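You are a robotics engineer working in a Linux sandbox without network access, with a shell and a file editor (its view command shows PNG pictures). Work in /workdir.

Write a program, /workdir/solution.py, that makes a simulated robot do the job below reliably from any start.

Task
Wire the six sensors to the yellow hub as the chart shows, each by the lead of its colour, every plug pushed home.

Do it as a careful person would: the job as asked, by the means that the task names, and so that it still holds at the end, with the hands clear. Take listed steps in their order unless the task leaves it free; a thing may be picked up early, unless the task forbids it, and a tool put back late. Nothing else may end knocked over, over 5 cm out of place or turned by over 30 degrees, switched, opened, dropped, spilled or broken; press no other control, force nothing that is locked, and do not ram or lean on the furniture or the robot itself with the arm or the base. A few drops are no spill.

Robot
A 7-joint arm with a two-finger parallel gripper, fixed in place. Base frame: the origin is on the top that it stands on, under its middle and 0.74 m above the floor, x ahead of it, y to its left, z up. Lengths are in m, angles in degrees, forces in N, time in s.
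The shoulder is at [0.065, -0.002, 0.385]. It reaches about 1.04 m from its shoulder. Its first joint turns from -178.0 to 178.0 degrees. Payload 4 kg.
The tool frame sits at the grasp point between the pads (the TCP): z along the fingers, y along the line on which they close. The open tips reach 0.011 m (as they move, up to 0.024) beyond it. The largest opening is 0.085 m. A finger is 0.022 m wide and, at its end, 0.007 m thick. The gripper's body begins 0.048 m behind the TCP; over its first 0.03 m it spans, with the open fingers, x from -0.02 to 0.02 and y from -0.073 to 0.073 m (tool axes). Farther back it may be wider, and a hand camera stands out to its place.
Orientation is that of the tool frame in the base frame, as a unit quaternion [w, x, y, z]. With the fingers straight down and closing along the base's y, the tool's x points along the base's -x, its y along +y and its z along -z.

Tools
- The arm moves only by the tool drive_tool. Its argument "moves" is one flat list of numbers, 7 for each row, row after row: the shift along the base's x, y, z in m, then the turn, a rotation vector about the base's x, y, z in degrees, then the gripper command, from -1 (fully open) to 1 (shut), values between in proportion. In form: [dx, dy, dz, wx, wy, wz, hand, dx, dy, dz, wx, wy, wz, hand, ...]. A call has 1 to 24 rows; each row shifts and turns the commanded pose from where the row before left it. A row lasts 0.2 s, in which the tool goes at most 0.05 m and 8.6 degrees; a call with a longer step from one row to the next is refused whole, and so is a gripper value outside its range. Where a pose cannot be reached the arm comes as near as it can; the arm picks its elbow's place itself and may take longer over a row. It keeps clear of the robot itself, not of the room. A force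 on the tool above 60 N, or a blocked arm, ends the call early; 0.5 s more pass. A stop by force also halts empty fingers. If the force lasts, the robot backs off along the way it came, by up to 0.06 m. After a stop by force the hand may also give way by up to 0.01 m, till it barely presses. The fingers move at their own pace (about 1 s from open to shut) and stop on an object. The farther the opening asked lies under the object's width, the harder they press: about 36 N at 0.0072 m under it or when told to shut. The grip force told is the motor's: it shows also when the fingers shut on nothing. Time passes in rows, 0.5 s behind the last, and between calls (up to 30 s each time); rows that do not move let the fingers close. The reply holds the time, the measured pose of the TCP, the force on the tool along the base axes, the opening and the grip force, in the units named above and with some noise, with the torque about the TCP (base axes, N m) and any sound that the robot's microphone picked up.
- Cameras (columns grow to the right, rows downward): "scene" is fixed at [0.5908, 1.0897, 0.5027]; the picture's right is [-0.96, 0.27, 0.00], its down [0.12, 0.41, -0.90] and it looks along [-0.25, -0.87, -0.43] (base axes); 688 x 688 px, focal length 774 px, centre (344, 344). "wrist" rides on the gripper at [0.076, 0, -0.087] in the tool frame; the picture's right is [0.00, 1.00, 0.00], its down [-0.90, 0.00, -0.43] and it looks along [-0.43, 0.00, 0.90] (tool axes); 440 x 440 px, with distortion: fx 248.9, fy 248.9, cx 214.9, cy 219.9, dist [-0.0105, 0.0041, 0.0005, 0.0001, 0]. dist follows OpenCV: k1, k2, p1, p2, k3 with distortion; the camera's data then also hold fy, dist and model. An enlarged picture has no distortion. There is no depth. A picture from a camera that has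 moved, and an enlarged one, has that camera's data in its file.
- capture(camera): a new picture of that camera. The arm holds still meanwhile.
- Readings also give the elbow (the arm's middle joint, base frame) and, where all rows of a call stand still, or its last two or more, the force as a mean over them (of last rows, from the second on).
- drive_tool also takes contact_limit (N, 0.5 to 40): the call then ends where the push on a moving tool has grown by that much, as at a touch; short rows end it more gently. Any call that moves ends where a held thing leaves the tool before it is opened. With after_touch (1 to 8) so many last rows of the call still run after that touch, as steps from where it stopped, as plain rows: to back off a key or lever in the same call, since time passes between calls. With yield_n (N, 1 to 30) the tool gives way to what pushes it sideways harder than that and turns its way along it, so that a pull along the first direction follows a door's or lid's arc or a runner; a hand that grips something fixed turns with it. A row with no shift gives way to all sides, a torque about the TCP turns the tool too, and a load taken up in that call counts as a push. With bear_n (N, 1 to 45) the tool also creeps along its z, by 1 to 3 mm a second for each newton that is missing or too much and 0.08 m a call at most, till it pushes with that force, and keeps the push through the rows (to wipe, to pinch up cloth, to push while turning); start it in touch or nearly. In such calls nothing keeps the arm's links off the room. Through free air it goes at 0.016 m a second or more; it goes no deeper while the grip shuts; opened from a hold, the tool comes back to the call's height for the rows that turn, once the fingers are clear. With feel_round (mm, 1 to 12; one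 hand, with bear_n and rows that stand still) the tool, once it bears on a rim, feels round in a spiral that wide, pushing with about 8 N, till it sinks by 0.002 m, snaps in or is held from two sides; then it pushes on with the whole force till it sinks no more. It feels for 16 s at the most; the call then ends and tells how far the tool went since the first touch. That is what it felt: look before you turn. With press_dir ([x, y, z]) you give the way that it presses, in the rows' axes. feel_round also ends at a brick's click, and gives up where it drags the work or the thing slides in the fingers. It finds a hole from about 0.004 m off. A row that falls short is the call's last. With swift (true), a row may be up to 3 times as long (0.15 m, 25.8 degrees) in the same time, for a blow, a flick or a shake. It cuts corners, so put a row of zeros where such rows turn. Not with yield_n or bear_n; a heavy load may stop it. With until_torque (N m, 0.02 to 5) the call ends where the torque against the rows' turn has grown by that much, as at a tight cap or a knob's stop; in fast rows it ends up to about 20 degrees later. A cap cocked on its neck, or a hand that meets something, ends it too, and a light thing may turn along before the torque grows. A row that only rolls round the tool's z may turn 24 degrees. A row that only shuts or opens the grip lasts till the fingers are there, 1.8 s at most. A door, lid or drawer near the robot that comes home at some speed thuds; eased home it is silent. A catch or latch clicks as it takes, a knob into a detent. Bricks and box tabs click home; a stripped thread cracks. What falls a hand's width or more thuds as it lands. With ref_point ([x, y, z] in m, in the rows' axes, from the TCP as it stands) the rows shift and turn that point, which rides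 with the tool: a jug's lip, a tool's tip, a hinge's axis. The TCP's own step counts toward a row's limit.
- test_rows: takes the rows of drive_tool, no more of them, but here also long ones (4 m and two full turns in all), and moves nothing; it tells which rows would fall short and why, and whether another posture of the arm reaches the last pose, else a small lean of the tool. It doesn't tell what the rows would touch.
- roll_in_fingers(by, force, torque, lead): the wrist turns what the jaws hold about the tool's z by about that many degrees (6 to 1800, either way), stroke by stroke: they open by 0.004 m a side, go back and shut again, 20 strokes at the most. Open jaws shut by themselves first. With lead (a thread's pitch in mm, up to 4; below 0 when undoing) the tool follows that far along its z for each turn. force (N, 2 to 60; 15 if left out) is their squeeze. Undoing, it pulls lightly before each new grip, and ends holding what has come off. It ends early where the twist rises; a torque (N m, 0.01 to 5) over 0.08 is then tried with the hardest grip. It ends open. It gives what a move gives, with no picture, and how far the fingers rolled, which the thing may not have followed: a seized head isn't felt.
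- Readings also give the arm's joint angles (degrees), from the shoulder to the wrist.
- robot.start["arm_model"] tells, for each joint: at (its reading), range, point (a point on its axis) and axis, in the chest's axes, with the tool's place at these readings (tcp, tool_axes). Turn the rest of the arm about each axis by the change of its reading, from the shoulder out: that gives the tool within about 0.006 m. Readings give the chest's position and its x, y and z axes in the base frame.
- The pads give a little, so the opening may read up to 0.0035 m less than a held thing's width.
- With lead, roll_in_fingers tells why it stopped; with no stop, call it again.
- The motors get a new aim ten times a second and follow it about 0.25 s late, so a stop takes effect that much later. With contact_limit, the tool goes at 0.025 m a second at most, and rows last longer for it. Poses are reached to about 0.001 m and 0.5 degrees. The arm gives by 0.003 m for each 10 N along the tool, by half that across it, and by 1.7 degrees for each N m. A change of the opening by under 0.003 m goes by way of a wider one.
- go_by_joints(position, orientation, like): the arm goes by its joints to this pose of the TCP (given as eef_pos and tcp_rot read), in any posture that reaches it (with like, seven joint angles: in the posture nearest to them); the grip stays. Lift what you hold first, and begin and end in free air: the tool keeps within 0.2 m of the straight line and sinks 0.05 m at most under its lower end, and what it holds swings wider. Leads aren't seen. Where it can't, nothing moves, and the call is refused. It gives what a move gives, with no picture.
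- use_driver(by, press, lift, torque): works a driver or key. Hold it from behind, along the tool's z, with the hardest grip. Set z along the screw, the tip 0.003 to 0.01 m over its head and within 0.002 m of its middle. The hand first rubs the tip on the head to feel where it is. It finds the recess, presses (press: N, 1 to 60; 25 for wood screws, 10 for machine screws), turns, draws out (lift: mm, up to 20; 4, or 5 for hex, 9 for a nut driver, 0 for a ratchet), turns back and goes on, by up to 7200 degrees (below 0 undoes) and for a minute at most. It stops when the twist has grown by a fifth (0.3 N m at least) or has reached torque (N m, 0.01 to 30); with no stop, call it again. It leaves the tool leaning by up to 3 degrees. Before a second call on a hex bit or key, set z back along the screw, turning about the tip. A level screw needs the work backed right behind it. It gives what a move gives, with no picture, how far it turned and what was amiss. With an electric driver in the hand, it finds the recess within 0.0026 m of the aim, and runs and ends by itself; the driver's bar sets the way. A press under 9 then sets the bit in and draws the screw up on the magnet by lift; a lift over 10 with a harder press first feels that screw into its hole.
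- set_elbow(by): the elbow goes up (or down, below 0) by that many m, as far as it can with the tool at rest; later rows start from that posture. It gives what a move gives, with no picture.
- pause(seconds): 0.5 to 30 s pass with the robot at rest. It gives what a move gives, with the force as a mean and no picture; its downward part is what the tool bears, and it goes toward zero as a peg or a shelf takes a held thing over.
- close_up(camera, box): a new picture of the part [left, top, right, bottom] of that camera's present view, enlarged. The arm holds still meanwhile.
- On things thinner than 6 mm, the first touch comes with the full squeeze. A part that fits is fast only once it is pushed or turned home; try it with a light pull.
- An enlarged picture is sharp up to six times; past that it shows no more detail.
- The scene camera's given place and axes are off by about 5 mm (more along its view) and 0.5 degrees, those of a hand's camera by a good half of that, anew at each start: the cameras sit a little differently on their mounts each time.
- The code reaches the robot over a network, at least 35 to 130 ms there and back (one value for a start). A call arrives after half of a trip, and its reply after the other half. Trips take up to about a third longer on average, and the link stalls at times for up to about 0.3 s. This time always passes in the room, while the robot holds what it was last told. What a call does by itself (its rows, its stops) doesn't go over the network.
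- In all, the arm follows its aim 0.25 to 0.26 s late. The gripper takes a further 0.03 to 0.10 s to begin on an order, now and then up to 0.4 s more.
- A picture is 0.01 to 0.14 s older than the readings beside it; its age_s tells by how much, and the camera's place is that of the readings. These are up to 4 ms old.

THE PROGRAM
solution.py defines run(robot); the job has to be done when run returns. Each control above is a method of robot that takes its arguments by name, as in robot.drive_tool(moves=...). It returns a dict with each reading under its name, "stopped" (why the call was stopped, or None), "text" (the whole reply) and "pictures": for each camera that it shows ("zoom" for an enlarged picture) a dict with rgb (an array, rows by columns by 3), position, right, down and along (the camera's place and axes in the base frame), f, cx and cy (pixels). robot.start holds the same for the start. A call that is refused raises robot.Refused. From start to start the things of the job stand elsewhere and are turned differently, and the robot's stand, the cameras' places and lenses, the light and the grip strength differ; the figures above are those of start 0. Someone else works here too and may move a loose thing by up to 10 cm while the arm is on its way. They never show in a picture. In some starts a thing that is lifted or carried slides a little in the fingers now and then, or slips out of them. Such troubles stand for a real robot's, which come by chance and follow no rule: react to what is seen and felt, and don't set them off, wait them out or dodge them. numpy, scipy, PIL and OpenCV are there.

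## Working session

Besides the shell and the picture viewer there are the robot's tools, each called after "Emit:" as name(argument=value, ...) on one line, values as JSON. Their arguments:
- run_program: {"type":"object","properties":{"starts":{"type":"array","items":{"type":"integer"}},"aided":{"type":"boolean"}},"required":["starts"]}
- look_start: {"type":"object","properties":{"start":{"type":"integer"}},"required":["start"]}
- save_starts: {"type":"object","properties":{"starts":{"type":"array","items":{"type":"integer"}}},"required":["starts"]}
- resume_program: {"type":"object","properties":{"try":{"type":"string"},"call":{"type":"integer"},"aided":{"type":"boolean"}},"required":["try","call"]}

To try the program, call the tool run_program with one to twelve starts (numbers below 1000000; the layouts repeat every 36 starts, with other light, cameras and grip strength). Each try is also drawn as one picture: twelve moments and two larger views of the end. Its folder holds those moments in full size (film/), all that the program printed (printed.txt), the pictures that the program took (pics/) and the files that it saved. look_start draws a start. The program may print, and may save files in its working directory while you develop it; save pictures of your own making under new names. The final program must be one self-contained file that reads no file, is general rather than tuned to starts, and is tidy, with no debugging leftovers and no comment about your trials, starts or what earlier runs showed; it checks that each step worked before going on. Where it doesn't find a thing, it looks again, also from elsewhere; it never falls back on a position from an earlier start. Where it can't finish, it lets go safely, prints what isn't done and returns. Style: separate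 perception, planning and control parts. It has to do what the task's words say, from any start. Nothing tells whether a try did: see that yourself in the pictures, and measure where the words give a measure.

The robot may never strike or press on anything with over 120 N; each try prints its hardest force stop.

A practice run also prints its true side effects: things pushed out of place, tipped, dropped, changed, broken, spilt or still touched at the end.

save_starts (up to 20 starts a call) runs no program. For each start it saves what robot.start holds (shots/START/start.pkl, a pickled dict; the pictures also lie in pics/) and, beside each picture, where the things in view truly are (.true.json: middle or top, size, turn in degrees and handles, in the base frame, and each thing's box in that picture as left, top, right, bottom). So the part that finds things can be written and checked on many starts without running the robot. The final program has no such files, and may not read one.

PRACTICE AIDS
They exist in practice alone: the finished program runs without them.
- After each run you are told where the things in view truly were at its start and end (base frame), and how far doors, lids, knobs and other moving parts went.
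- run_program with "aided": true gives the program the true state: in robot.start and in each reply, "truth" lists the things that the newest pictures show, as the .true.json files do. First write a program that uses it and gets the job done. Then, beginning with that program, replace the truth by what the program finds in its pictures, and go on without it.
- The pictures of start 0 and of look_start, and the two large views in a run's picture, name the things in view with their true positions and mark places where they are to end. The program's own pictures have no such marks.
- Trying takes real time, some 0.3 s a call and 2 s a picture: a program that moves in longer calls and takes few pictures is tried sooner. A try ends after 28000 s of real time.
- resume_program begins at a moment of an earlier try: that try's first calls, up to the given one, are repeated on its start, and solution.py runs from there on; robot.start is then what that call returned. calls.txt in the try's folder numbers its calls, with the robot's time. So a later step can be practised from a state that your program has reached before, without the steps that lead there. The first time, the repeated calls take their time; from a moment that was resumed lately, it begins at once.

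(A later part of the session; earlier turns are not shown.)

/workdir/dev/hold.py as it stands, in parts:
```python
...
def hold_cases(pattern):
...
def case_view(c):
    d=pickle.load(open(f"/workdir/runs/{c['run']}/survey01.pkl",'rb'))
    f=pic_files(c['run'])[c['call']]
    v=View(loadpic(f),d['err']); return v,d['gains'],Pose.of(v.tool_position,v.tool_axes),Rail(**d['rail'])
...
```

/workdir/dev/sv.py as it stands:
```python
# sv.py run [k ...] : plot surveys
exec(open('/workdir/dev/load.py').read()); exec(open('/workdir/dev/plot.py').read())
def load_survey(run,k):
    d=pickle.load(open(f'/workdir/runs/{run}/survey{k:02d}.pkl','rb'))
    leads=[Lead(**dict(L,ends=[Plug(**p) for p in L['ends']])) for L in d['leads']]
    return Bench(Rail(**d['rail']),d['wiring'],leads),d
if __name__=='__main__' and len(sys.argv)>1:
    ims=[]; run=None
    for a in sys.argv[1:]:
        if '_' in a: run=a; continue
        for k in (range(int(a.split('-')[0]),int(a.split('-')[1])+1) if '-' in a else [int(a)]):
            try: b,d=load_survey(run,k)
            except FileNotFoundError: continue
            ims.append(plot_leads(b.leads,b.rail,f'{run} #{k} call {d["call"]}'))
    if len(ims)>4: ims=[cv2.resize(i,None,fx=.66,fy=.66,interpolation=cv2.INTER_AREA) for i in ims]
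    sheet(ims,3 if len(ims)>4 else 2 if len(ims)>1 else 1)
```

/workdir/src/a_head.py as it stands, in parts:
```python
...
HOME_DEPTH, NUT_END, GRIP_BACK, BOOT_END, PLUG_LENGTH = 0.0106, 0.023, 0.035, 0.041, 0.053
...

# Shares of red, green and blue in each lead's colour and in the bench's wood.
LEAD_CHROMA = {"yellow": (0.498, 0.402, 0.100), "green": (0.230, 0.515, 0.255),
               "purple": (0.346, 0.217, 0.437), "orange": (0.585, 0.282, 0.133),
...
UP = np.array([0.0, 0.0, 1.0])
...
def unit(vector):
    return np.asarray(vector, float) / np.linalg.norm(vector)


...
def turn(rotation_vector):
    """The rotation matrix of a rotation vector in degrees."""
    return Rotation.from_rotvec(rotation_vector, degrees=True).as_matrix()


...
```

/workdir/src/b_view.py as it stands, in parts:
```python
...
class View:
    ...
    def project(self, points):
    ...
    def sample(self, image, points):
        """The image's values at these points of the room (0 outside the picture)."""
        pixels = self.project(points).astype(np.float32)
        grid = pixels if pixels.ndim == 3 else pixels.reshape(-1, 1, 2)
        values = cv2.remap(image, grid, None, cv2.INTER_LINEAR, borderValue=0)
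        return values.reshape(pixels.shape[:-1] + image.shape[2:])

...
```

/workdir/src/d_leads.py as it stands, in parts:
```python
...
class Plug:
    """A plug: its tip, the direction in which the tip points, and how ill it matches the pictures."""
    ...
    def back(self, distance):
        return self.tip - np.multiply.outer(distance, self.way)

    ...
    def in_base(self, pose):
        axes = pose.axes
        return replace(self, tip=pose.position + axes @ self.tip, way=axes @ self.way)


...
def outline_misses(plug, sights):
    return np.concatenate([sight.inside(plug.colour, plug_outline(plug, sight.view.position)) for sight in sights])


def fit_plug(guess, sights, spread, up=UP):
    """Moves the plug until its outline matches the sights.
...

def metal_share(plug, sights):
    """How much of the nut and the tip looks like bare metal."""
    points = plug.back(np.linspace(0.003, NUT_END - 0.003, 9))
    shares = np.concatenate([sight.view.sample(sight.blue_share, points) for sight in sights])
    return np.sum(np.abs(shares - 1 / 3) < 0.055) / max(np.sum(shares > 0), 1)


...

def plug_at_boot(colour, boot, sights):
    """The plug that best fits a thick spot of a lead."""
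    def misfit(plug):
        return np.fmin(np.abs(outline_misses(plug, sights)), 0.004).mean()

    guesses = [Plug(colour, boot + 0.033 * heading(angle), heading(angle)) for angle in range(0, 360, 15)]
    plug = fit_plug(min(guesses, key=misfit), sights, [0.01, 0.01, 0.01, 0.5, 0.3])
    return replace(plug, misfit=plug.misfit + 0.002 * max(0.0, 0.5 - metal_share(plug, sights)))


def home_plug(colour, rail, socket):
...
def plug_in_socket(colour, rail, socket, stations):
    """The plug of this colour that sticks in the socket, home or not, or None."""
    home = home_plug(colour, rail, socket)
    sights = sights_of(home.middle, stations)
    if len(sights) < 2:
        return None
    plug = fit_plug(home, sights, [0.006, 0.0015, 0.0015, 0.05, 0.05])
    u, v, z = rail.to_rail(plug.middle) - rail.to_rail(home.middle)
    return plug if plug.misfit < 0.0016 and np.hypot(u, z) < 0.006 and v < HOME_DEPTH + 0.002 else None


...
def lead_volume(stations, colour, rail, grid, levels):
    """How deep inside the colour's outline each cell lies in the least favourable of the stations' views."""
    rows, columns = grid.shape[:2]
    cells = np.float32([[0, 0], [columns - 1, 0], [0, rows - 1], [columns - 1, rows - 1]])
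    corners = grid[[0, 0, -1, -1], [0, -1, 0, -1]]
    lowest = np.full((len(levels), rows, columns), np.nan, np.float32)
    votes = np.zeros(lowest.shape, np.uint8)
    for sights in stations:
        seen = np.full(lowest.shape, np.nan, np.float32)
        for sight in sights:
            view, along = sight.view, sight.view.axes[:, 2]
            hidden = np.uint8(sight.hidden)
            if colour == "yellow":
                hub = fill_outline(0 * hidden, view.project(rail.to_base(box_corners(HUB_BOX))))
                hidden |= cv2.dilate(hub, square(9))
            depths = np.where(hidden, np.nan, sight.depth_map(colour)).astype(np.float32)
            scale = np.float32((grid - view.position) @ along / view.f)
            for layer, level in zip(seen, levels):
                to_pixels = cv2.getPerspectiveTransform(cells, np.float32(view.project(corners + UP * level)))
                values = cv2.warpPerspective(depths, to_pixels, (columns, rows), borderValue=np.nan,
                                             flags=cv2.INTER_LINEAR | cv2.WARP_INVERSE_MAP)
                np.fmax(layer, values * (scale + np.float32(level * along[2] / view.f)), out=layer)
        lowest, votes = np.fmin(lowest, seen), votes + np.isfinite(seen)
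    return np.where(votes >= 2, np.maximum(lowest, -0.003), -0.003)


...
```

View /workdir/v/h.jpg

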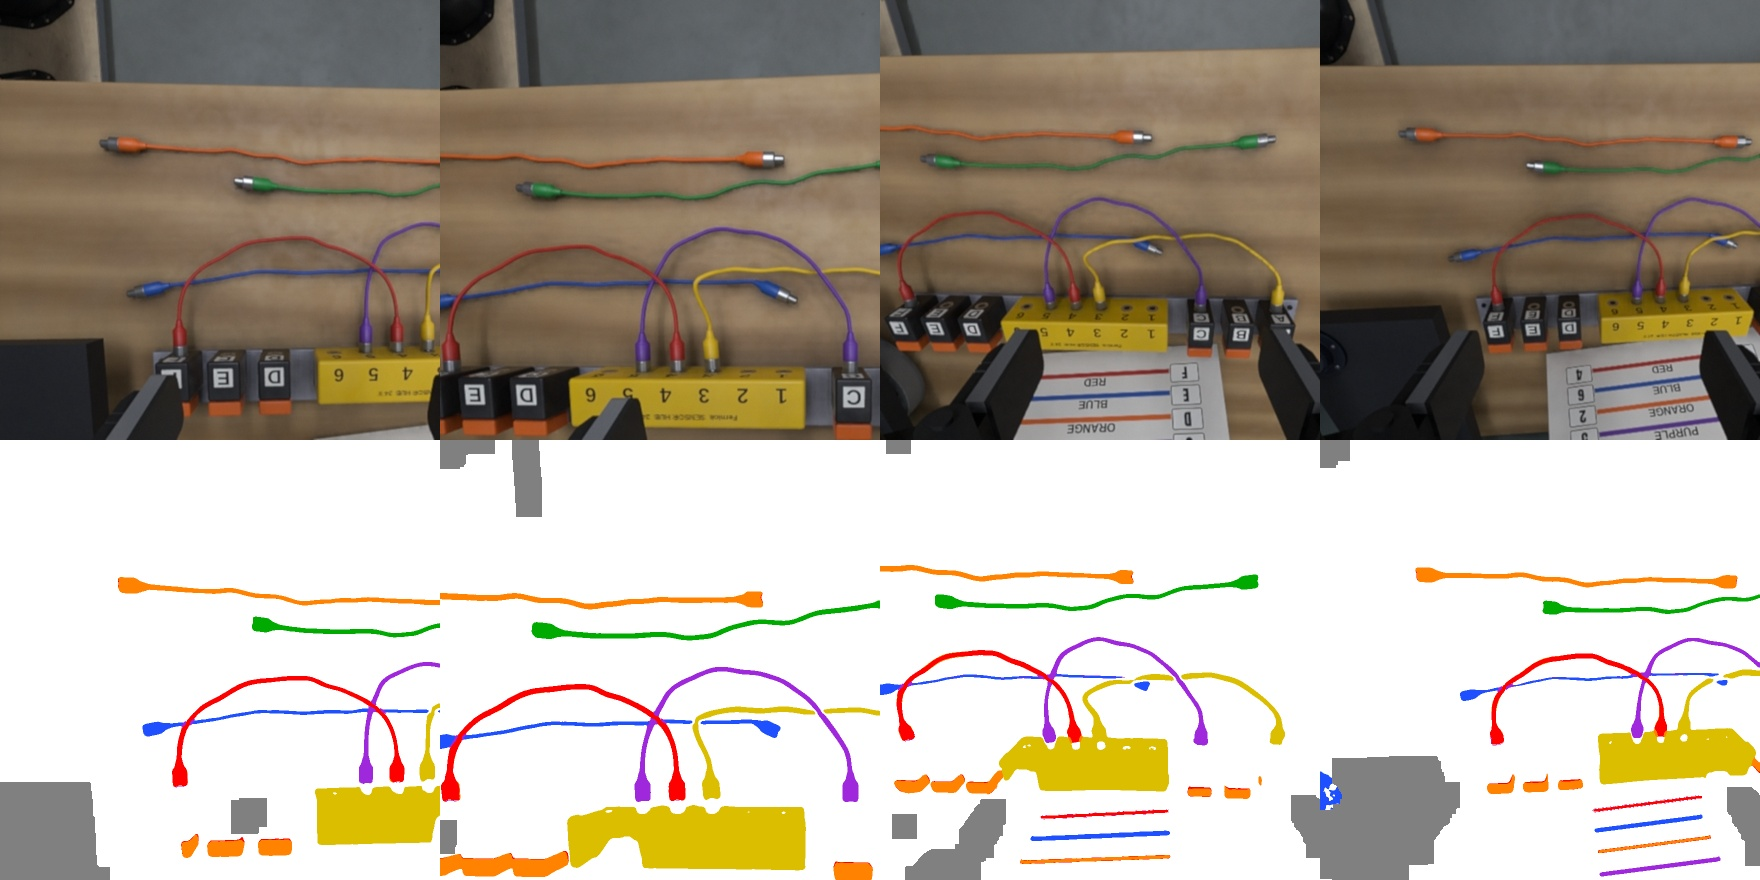

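```bash
cd /workdir && python3 - <<'EOF'
s=open('src/a_head.py').read()
s=s.replace('''
# Shares of red''','''# The plug's circular edges, and points on its flanks: distance from the tip, and radius.
PLUG_RIMS = ((-0.0012, 0.0042), (0.0112, 0.0071), (0.0233, 0.0069), (0.0534, 0.0028))
PLUG_FLANKS = ([(s, 0.0045) for s in (0.001, 0.003, 0.005)] + [(s, 0.0077) for s in (0.012, 0.015, 0.018, 0.021)]
               + [(0.034, 0.0074), (0.038, 0.0074), (0.046, 0.0043), (0.048, 0.0039), (0.050, 0.0035), (0.052, 0.0031)])

# Shares of red''')
open('src/a_head.py','w').write(s)
s=open('src/d_leads.py').read()
s=s.replace('''def metal_share(''','''def plug_edges(plug, eye):
    """Points on the edges of the whole plug as seen from the eye, and each edge's direction."""
    ray = unit(plug.middle - eye)
    facing = unit((ray @ plug.way) * plug.way - ray)
    side = np.cross(facing, plug.way)
    rims = [(plug.back(distance) + radius * (np.cos(angle) * facing + np.sin(angle) * side),
             np.cos(angle) * side - np.sin(angle) * facing)
            for (distance, radius), angle in product(PLUG_RIMS, np.radians(np.linspace(-60, 60, 9)))]
    flanks = [(plug.back(distance) + sign * radius * side, plug.way)
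              for (distance, radius), sign in product(PLUG_FLANKS, (-1, 1))]
    return map(np.array, zip(*rims, *flanks))


def fit_edges(guess, view, spread, up=UP):
    """Like `fit_plug`, but by the edges in one close view; the misfit runs from 0 to 1."""
    side = unit(np.cross(up, guess.way))
    axes = np.array([guess.way, side, np.cross(guess.way, side)])
    points, tangents = plug_edges(guess, view.position)
    length, width, height = axes @ (points - guess.middle).T
    runs = view.project(points + 0.001 * tangents) - view.project(points)
    run_x, run_y = (runs / np.linalg.norm(runs, axis=1, keepdims=True)).T[..., None]
    image = np.log(view.rgb.astype(np.float32) + 12)

    def misfits(changes, slopes):
        along, sideways, lift, swing, tilt = (changes * spread).T[..., None]
        local = [along + length * np.cos(tilt) - height * np.sin(tilt), sideways + width + swing * length,
                 lift + height * np.cos(tilt) + length * np.sin(tilt)]
        dx, dy = np.split(view.sample(slopes, guess.middle + np.stack(local, -1) @ axes), 2, axis=-1)
        sharpness = np.linalg.norm(dx * run_y - dy * run_x, axis=-1) - np.linalg.norm(dx * run_x + dy * run_y, axis=-1)
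        return 1 - np.tanh(np.maximum(sharpness, 0) / 0.06).mean(-1) + 0.015 * np.sum(np.hypot(1, changes) - 1, axis=-1)

    random = np.random.default_rng(0)
    changes, size = 1.3 * random.normal(size=(4000, 5)), 0.4
    for blur, rounds in ((0.0006, 3), (0.00025, 6)):
        sigma = blur * view.f / np.linalg.norm(guess.middle - view.position)
        smooth = cv2.GaussianBlur(image, (0, 0), sigma)
        slopes = np.dstack([cv2.Sobel(smooth, cv2.CV_32F, *order, scale=sigma / 8) for order in ((1, 0), (0, 1))])
        for _ in range(rounds):
            costs = misfits(changes, slopes)
            best = changes[np.argsort(costs)[:25]]
            changes = np.vstack([best, np.repeat(best, 24, axis=0) + size * random.normal(size=(600, 5))])
            size *= 0.7
    *shift, swing, tilt = best[0] * spread
    way = unit([np.cos(tilt), swing, np.sin(tilt)]) @ axes
    return Plug(guess.colour, guess.middle + shift @ axes + GRIP_BACK * way, way, costs.min())


def held_plug(expected, view, up):
    """The plug between the fingers: as expected but for a small play sideways, unless it has clearly slid."""
    unmoved = fit_edges(expected, view, [0.0006, 0.001, 0.0002, 0.02, 0.004], up)
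    slid = fit_edges(expected, view, [0.004, 0.001, 0.002, 0.02, 0.1], up)
    if slid.misfit < min(unmoved.misfit - 0.1, 0.4):
        return slid
    return unmoved if unmoved.misfit < 0.45 else expected


def metal_share(''')
s=s.replace('''    lowest = np.full((len(levels), rows, columns), np.nan, np.float32)
    votes = np.zeros(lowest.shape, np.uint8)
''','''    lowest = np.full((len(levels), rows, columns), np.inf, np.float32)
    second, votes = lowest.copy(), np.zeros(lowest.shape, np.uint8)
''')
s=s.replace('''        lowest, votes = np.fmin(lowest, seen), votes + np.isfinite(seen)
    return np.where(votes >= 2, np.maximum(lowest, -0.003), -0.003)
''','''        second = np.fmin(second, np.maximum(lowest, seen))
        lowest, votes = np.fmin(lowest, seen), votes + np.isfinite(seen)
    depth = np.where(votes >= 3, (lowest + second) / 2, lowest)
    return np.where(votes >= 2, np.maximum(depth, -0.003), -0.003)
''')
s=s.replace("in the least favourable of the stations' views.","in the two least favourable of the stations' views.")
s=s.replace('''    plug = fit_plug(min(guesses, key=misfit), sights, [0.01, 0.01, 0.01, 0.5, 0.3])
''','''    plug = fit_plug(min(guesses, key=misfit), sights, [0.01, 0.01, 0.01, 0.5, 0.3])
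    if not plug.seen and len(sights) > 2:
        return plug_at_boot(colour, boot, without_worst(plug, sights))
''')
s=s.replace('''def plug_at_boot(''','''def without_worst(plug, sights):
    """The sights but the one that agrees least with the plug, which another lead may cover there."""
    return sorted(sights, key=lambda sight: np.fmin(np.abs(outline_misses(plug, [sight])), 0.004).mean())[:-1]


def plug_at_boot(''')
s=s.replace('''    plug = fit_plug(home, sights, [0.006, 0.0015, 0.0015, 0.05, 0.05])
''','''    spread = [0.006, 0.0015, 0.0015, 0.05, 0.05]
    plug = fit_plug(home, sights, spread)
    if not plug.seen and len(sights) > 2:
        plug = fit_plug(home, without_worst(plug, sights), spread)
''')
open('src/d_leads.py','w').write(s)
s=open('src/b_view.py').read()
s=s.replace('''        values = cv2.remap(image, grid, None, cv2.INTER_LINEAR, borderValue=0)
''','''        values = cv2.remap(image, grid, None, cv2.INTER_LINEAR, borderValue=0)
''')
open('src/b_view.py','w').write(s)
EOF
cat > dev/t_edge.py <<'EOF'
import sys; args=sys.argv[1:]; sys.argv=sys.argv[:1]
exec(open('/workdir/dev/hold.py').read())
np.set_printoptions(precision=2,suppress=True,linewidth=200)
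C=hold_cases(args[0]); V=[case_view(c) for c in C]
def test(pert,fn):
    rng=np.random.default_rng(1); R=[]
    for c,(v,g,pose,rail) in zip(C,V):
        h=c['holds'][0]; way=turn([0,rng.normal()*6*pert,0])@h.way
        h2=Plug(h.colour,h.middle+pert*rng.normal(size=3)*[.003,0,.002]+GRIP_BACK*way,way).in_base(pose)
        f=fn(h2,v,-pose.axes[:,2]); e=h.in_base(pose)
        A=np.column_stack([e.way,np.cross(UP,e.way),UP])*1000; d=(f.tip-e.tip)@A
        R.append([*d,np.degrees(f.way[2]-e.way[2]),f.misfit,h.way[0]>0,((h2.tip-e.tip)@A)[2]])
        if not pert and fn is held_plug and abs(d[2])>1: print('   ',c['run'],c['k'],np.array(R[-1]))
    R=np.array(R)
    for fl in (0,1):
        r=R[R[:,5]==fl]; print('pert',pert,'flip',fl,len(r),'med',np.median(r[:,:5],0),'sd',r[:,:5].std(0),'bad z',np.sum(abs(r[:,2])>1.8),'was',np.sum(abs(r[:,6])>1.8),'worst',r[:,4].max().round(2))
test(0,lambda p,v,up:fit_edges(p,v,[0.004, 0.001, 0.002, 0.02, 0.1],up)); test(0,held_plug); test(1,held_plug)
EOF
python3 dev/t_edge.py 010
```

```text
pert 0 flip 0 58 med [0.15 0.37 1.1  0.78 0.19] sd [1.26 0.48 1.26 1.89 0.03] bad z 13 was 0 worst 0.27
pert 0 flip 1 10 med [-0.48  0.03  0.39  1.6   0.26] sd [1.07 0.55 3.08 2.29 0.06] bad z 5 was 0 worst 0.38
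    010_start0 21 [-1.25  0.3   7.57 10.72  0.16  0.    0.  ]
    010_start0 25 [-1.97 -0.24 -4.25 -0.09  0.22  1.    0.  ]
    010_start0 27 [1.28 0.39 1.31 2.49 0.22 0.   0.  ]
    010_start18 12 [1.32 0.57 1.15 1.07 0.23 0.   0.  ]
    010_start29 6 [ 0.28 -1.16  3.66  5.14  0.32  1.   -0.  ]
    010_start29 11 [0.12 0.99 3.21 2.1  0.2  0.   0.  ]
    010_start29 17 [3.69 1.21 1.24 0.99 0.21 0.   0.  ]
    010_start3 1 [-0.12 -0.56  2.82  0.26  0.24  0.    0.  ]
    010_start3 6 [ 1.33 -0.52  2.67  3.09  0.19  0.    0.  ]
    010_start34 5 [-1.96  0.64  4.89  2.8   0.19  0.    0.  ]
    010_start34 7 [-2.12 -0.21  3.02  3.56  0.2   0.    0.  ]
    010_start34 20 [1.8  0.33 2.03 4.71 0.2  0.   0.  ]
    010_start7 11 [-2.26 -0.04  3.07 -0.16  0.19  0.    0.  ]
pert 0 flip 0 58 med [0.84 0.4  0.17 0.09 0.22] sd [0.97 0.48 1.37 1.67 0.04] bad z 8 was 0 worst 0.33
pert 0 flip 1 10 med [-1.02 -0.09  0.08  0.12  0.31] sd [0.77 0.49 1.77 1.53 0.08] bad z 2 was 0 worst 0.44
pert 1 flip 0 58 med [0.13 0.3  1.41 0.91 0.21] sd [1.83 0.47 1.34 2.52 0.04] bad z 22 was 33 worst 0.3
pert 1 flip 1 10 med [-1.69  0.09 -0.2   1.61  0.29] sd [1.69 0.71 4.94 6.76 0.07] bad z 6 was 6 worst 0.45
```

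```bash
cd /workdir && cat > dev/t_dim.py <<'EOF'
import sys; sys.argv=sys.argv[:1]
exec(open('/workdir/dev/hold.py').read())
np.set_printoptions(precision=2,suppress=True,linewidth=200)
C=hold_cases('010'); V=[case_view(c) for c in C]
def setdims(x):
    global PLUG_RIMS,PLUG_FLANKS
    x=np.array(x)/1000
    PLUG_RIMS=[(x[0],x[1]),(x[2],x[3]),(x[4],x[5]),(x[6],x[7])]
    PLUG_FLANKS=[(s,x[8]) for s in(.001,.003,.005)]+[(s,x[9]) for s in(.012,.015,.018,.021)]+[(.034,x[10]),(.038,x[10])]+[(s,x[11]+x[12]*100*(.052-s)) for s in(.046,.048,.05,.052)]
x=np.array([-.6,4.3,10.7,7.3,23.1,7.2,53.2,3.0,4.5,7.7,7.4,3.2,2.0])
S=[]
for c,(v,g,pose,rail) in zip(C,V):
    sg=0.00025*v.f/0.125; sm=cv2.GaussianBlur(np.log(v.rgb.astype(np.float32)+12),(0,0),sg)
    S.append(np.dstack([cv2.Sobel(sm,cv2.CV_32F,*o,scale=sg/8) for o in((1,0),(0,1))]))
def score(P):
    t=0
    for p,(v,*_),s,c in zip(P,V,S,C):
        pts,tg=plug_edges(p,v.position); r=v.project(pts+.001*tg)-v.project(pts); rx,ry=(r/np.linalg.norm(r,axis=1,keepdims=True)).T[...,None]
        dx,dy=np.split(v.sample(s,pts),2,-1)
        t+=np.tanh(np.maximum(np.linalg.norm(dx*ry-dy*rx,axis=-1)-np.linalg.norm(dx*rx+dy*ry,axis=-1),0)/.1).mean()
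    return t/len(P)
for it in range(4):
    setdims(x); P=[fit_edges(c['holds'][0].in_base(pose),v,[.001,.001,.0004,.02,.006],-pose.axes[:,2]) for c,(v,g,pose,_) in zip(C,V)]
    best=score(P)
    for rep in range(2):
      for i in range(len(x)):
        for d in(.15,-.15):
            while True:
                y=x.copy(); y[i]+=d; setdims(y); s=score(P)
                if s<=best: break
                x,best=y,s
    print(round(best,3),x)
setdims(x); R=[]
for c,(v,g,pose,_) in zip(C,V):
    e=c['holds'][0].in_base(pose); f=fit_edges(e,v,[.004,.001,.002,.02,.1],-pose.axes[:,2]); u=fit_edges(e,v,[.001,.001,.0004,.02,.008],-pose.axes[:,2])
    R.append([*((f.tip-e.tip)@np.column_stack([e.way,np.cross(UP,e.way),UP])*1000),np.degrees(f.way[2]-e.way[2]),f.misfit,u.misfit-f.misfit,c['holds'][0].way[0]>0])
    if R[-1][5]>0.05: print(c['run'],c['k'],np.array(R[-1]))
R=np.array(R)
for fl in(0,1): r=R[R[:,6]==fl]; print(np.median(r,0),r.std(0))
EOF
python3 dev/t_dim.py
```

```text
0.748 [ 0.75  4.45 10.55  7.3  22.95  7.2  53.2   3.    4.5   7.85  7.4   3.05  2.  ]
0.78 [ 0.75  4.45 10.55  7.3  22.95  7.2  53.2   3.    4.5   7.85  7.55  3.05  2.  ]
0.78 [ 0.75  4.45 10.55  7.3  22.95  7.2  53.2   3.    4.5   7.85  7.55  3.05  1.85]
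0.779 [ 0.75  4.45 10.55  7.3  22.95  7.2  53.2   3.    4.5   7.85  7.55  3.05  1.85]
010_start0 21 [-3.07  0.26  7.1   8.59  0.1   0.35  0.  ]
010_start0 25 [-1.11  0.21  1.63  3.75  0.22  0.07  1.  ]
010_start18 21 [-2.86  0.75 -7.45 -2.07  0.34  0.07  1.  ]
010_start29 6 [-1.8  -0.94  1.11  4.79  0.26  0.18  1.  ]
010_start29 11 [0.97 1.03 2.33 3.29 0.09 0.15 0.  ]
010_start29 15 [-2.61 -0.9  -0.54  2.4   0.27  0.1   1.  ]
010_start3 6 [ 1.27 -0.39  1.84  2.75  0.1   0.12  0.  ]
010_start34 5 [-0.91  0.55  3.21  3.44  0.09  0.07  0.  ]
010_start34 7 [0.43 0.27 0.98 3.78 0.13 0.08 0.  ]
010_start34 22 [-1.18 -0.25  0.7   1.85  0.3   0.06  1.  ]
010_start7 11 [ 0.83 -0.18  0.76  3.94  0.07  0.08  0.  ]
[0.44 0.39 0.05 0.15 0.1  0.01 0.  ] [1.16 0.48 1.25 1.62 0.03 0.05 0.  ]
[-1.26  0.09 -0.    0.06  0.27  0.05  1.  ] [1.06 0.5  2.75 2.74 0.04 0.05 0.  ]
```

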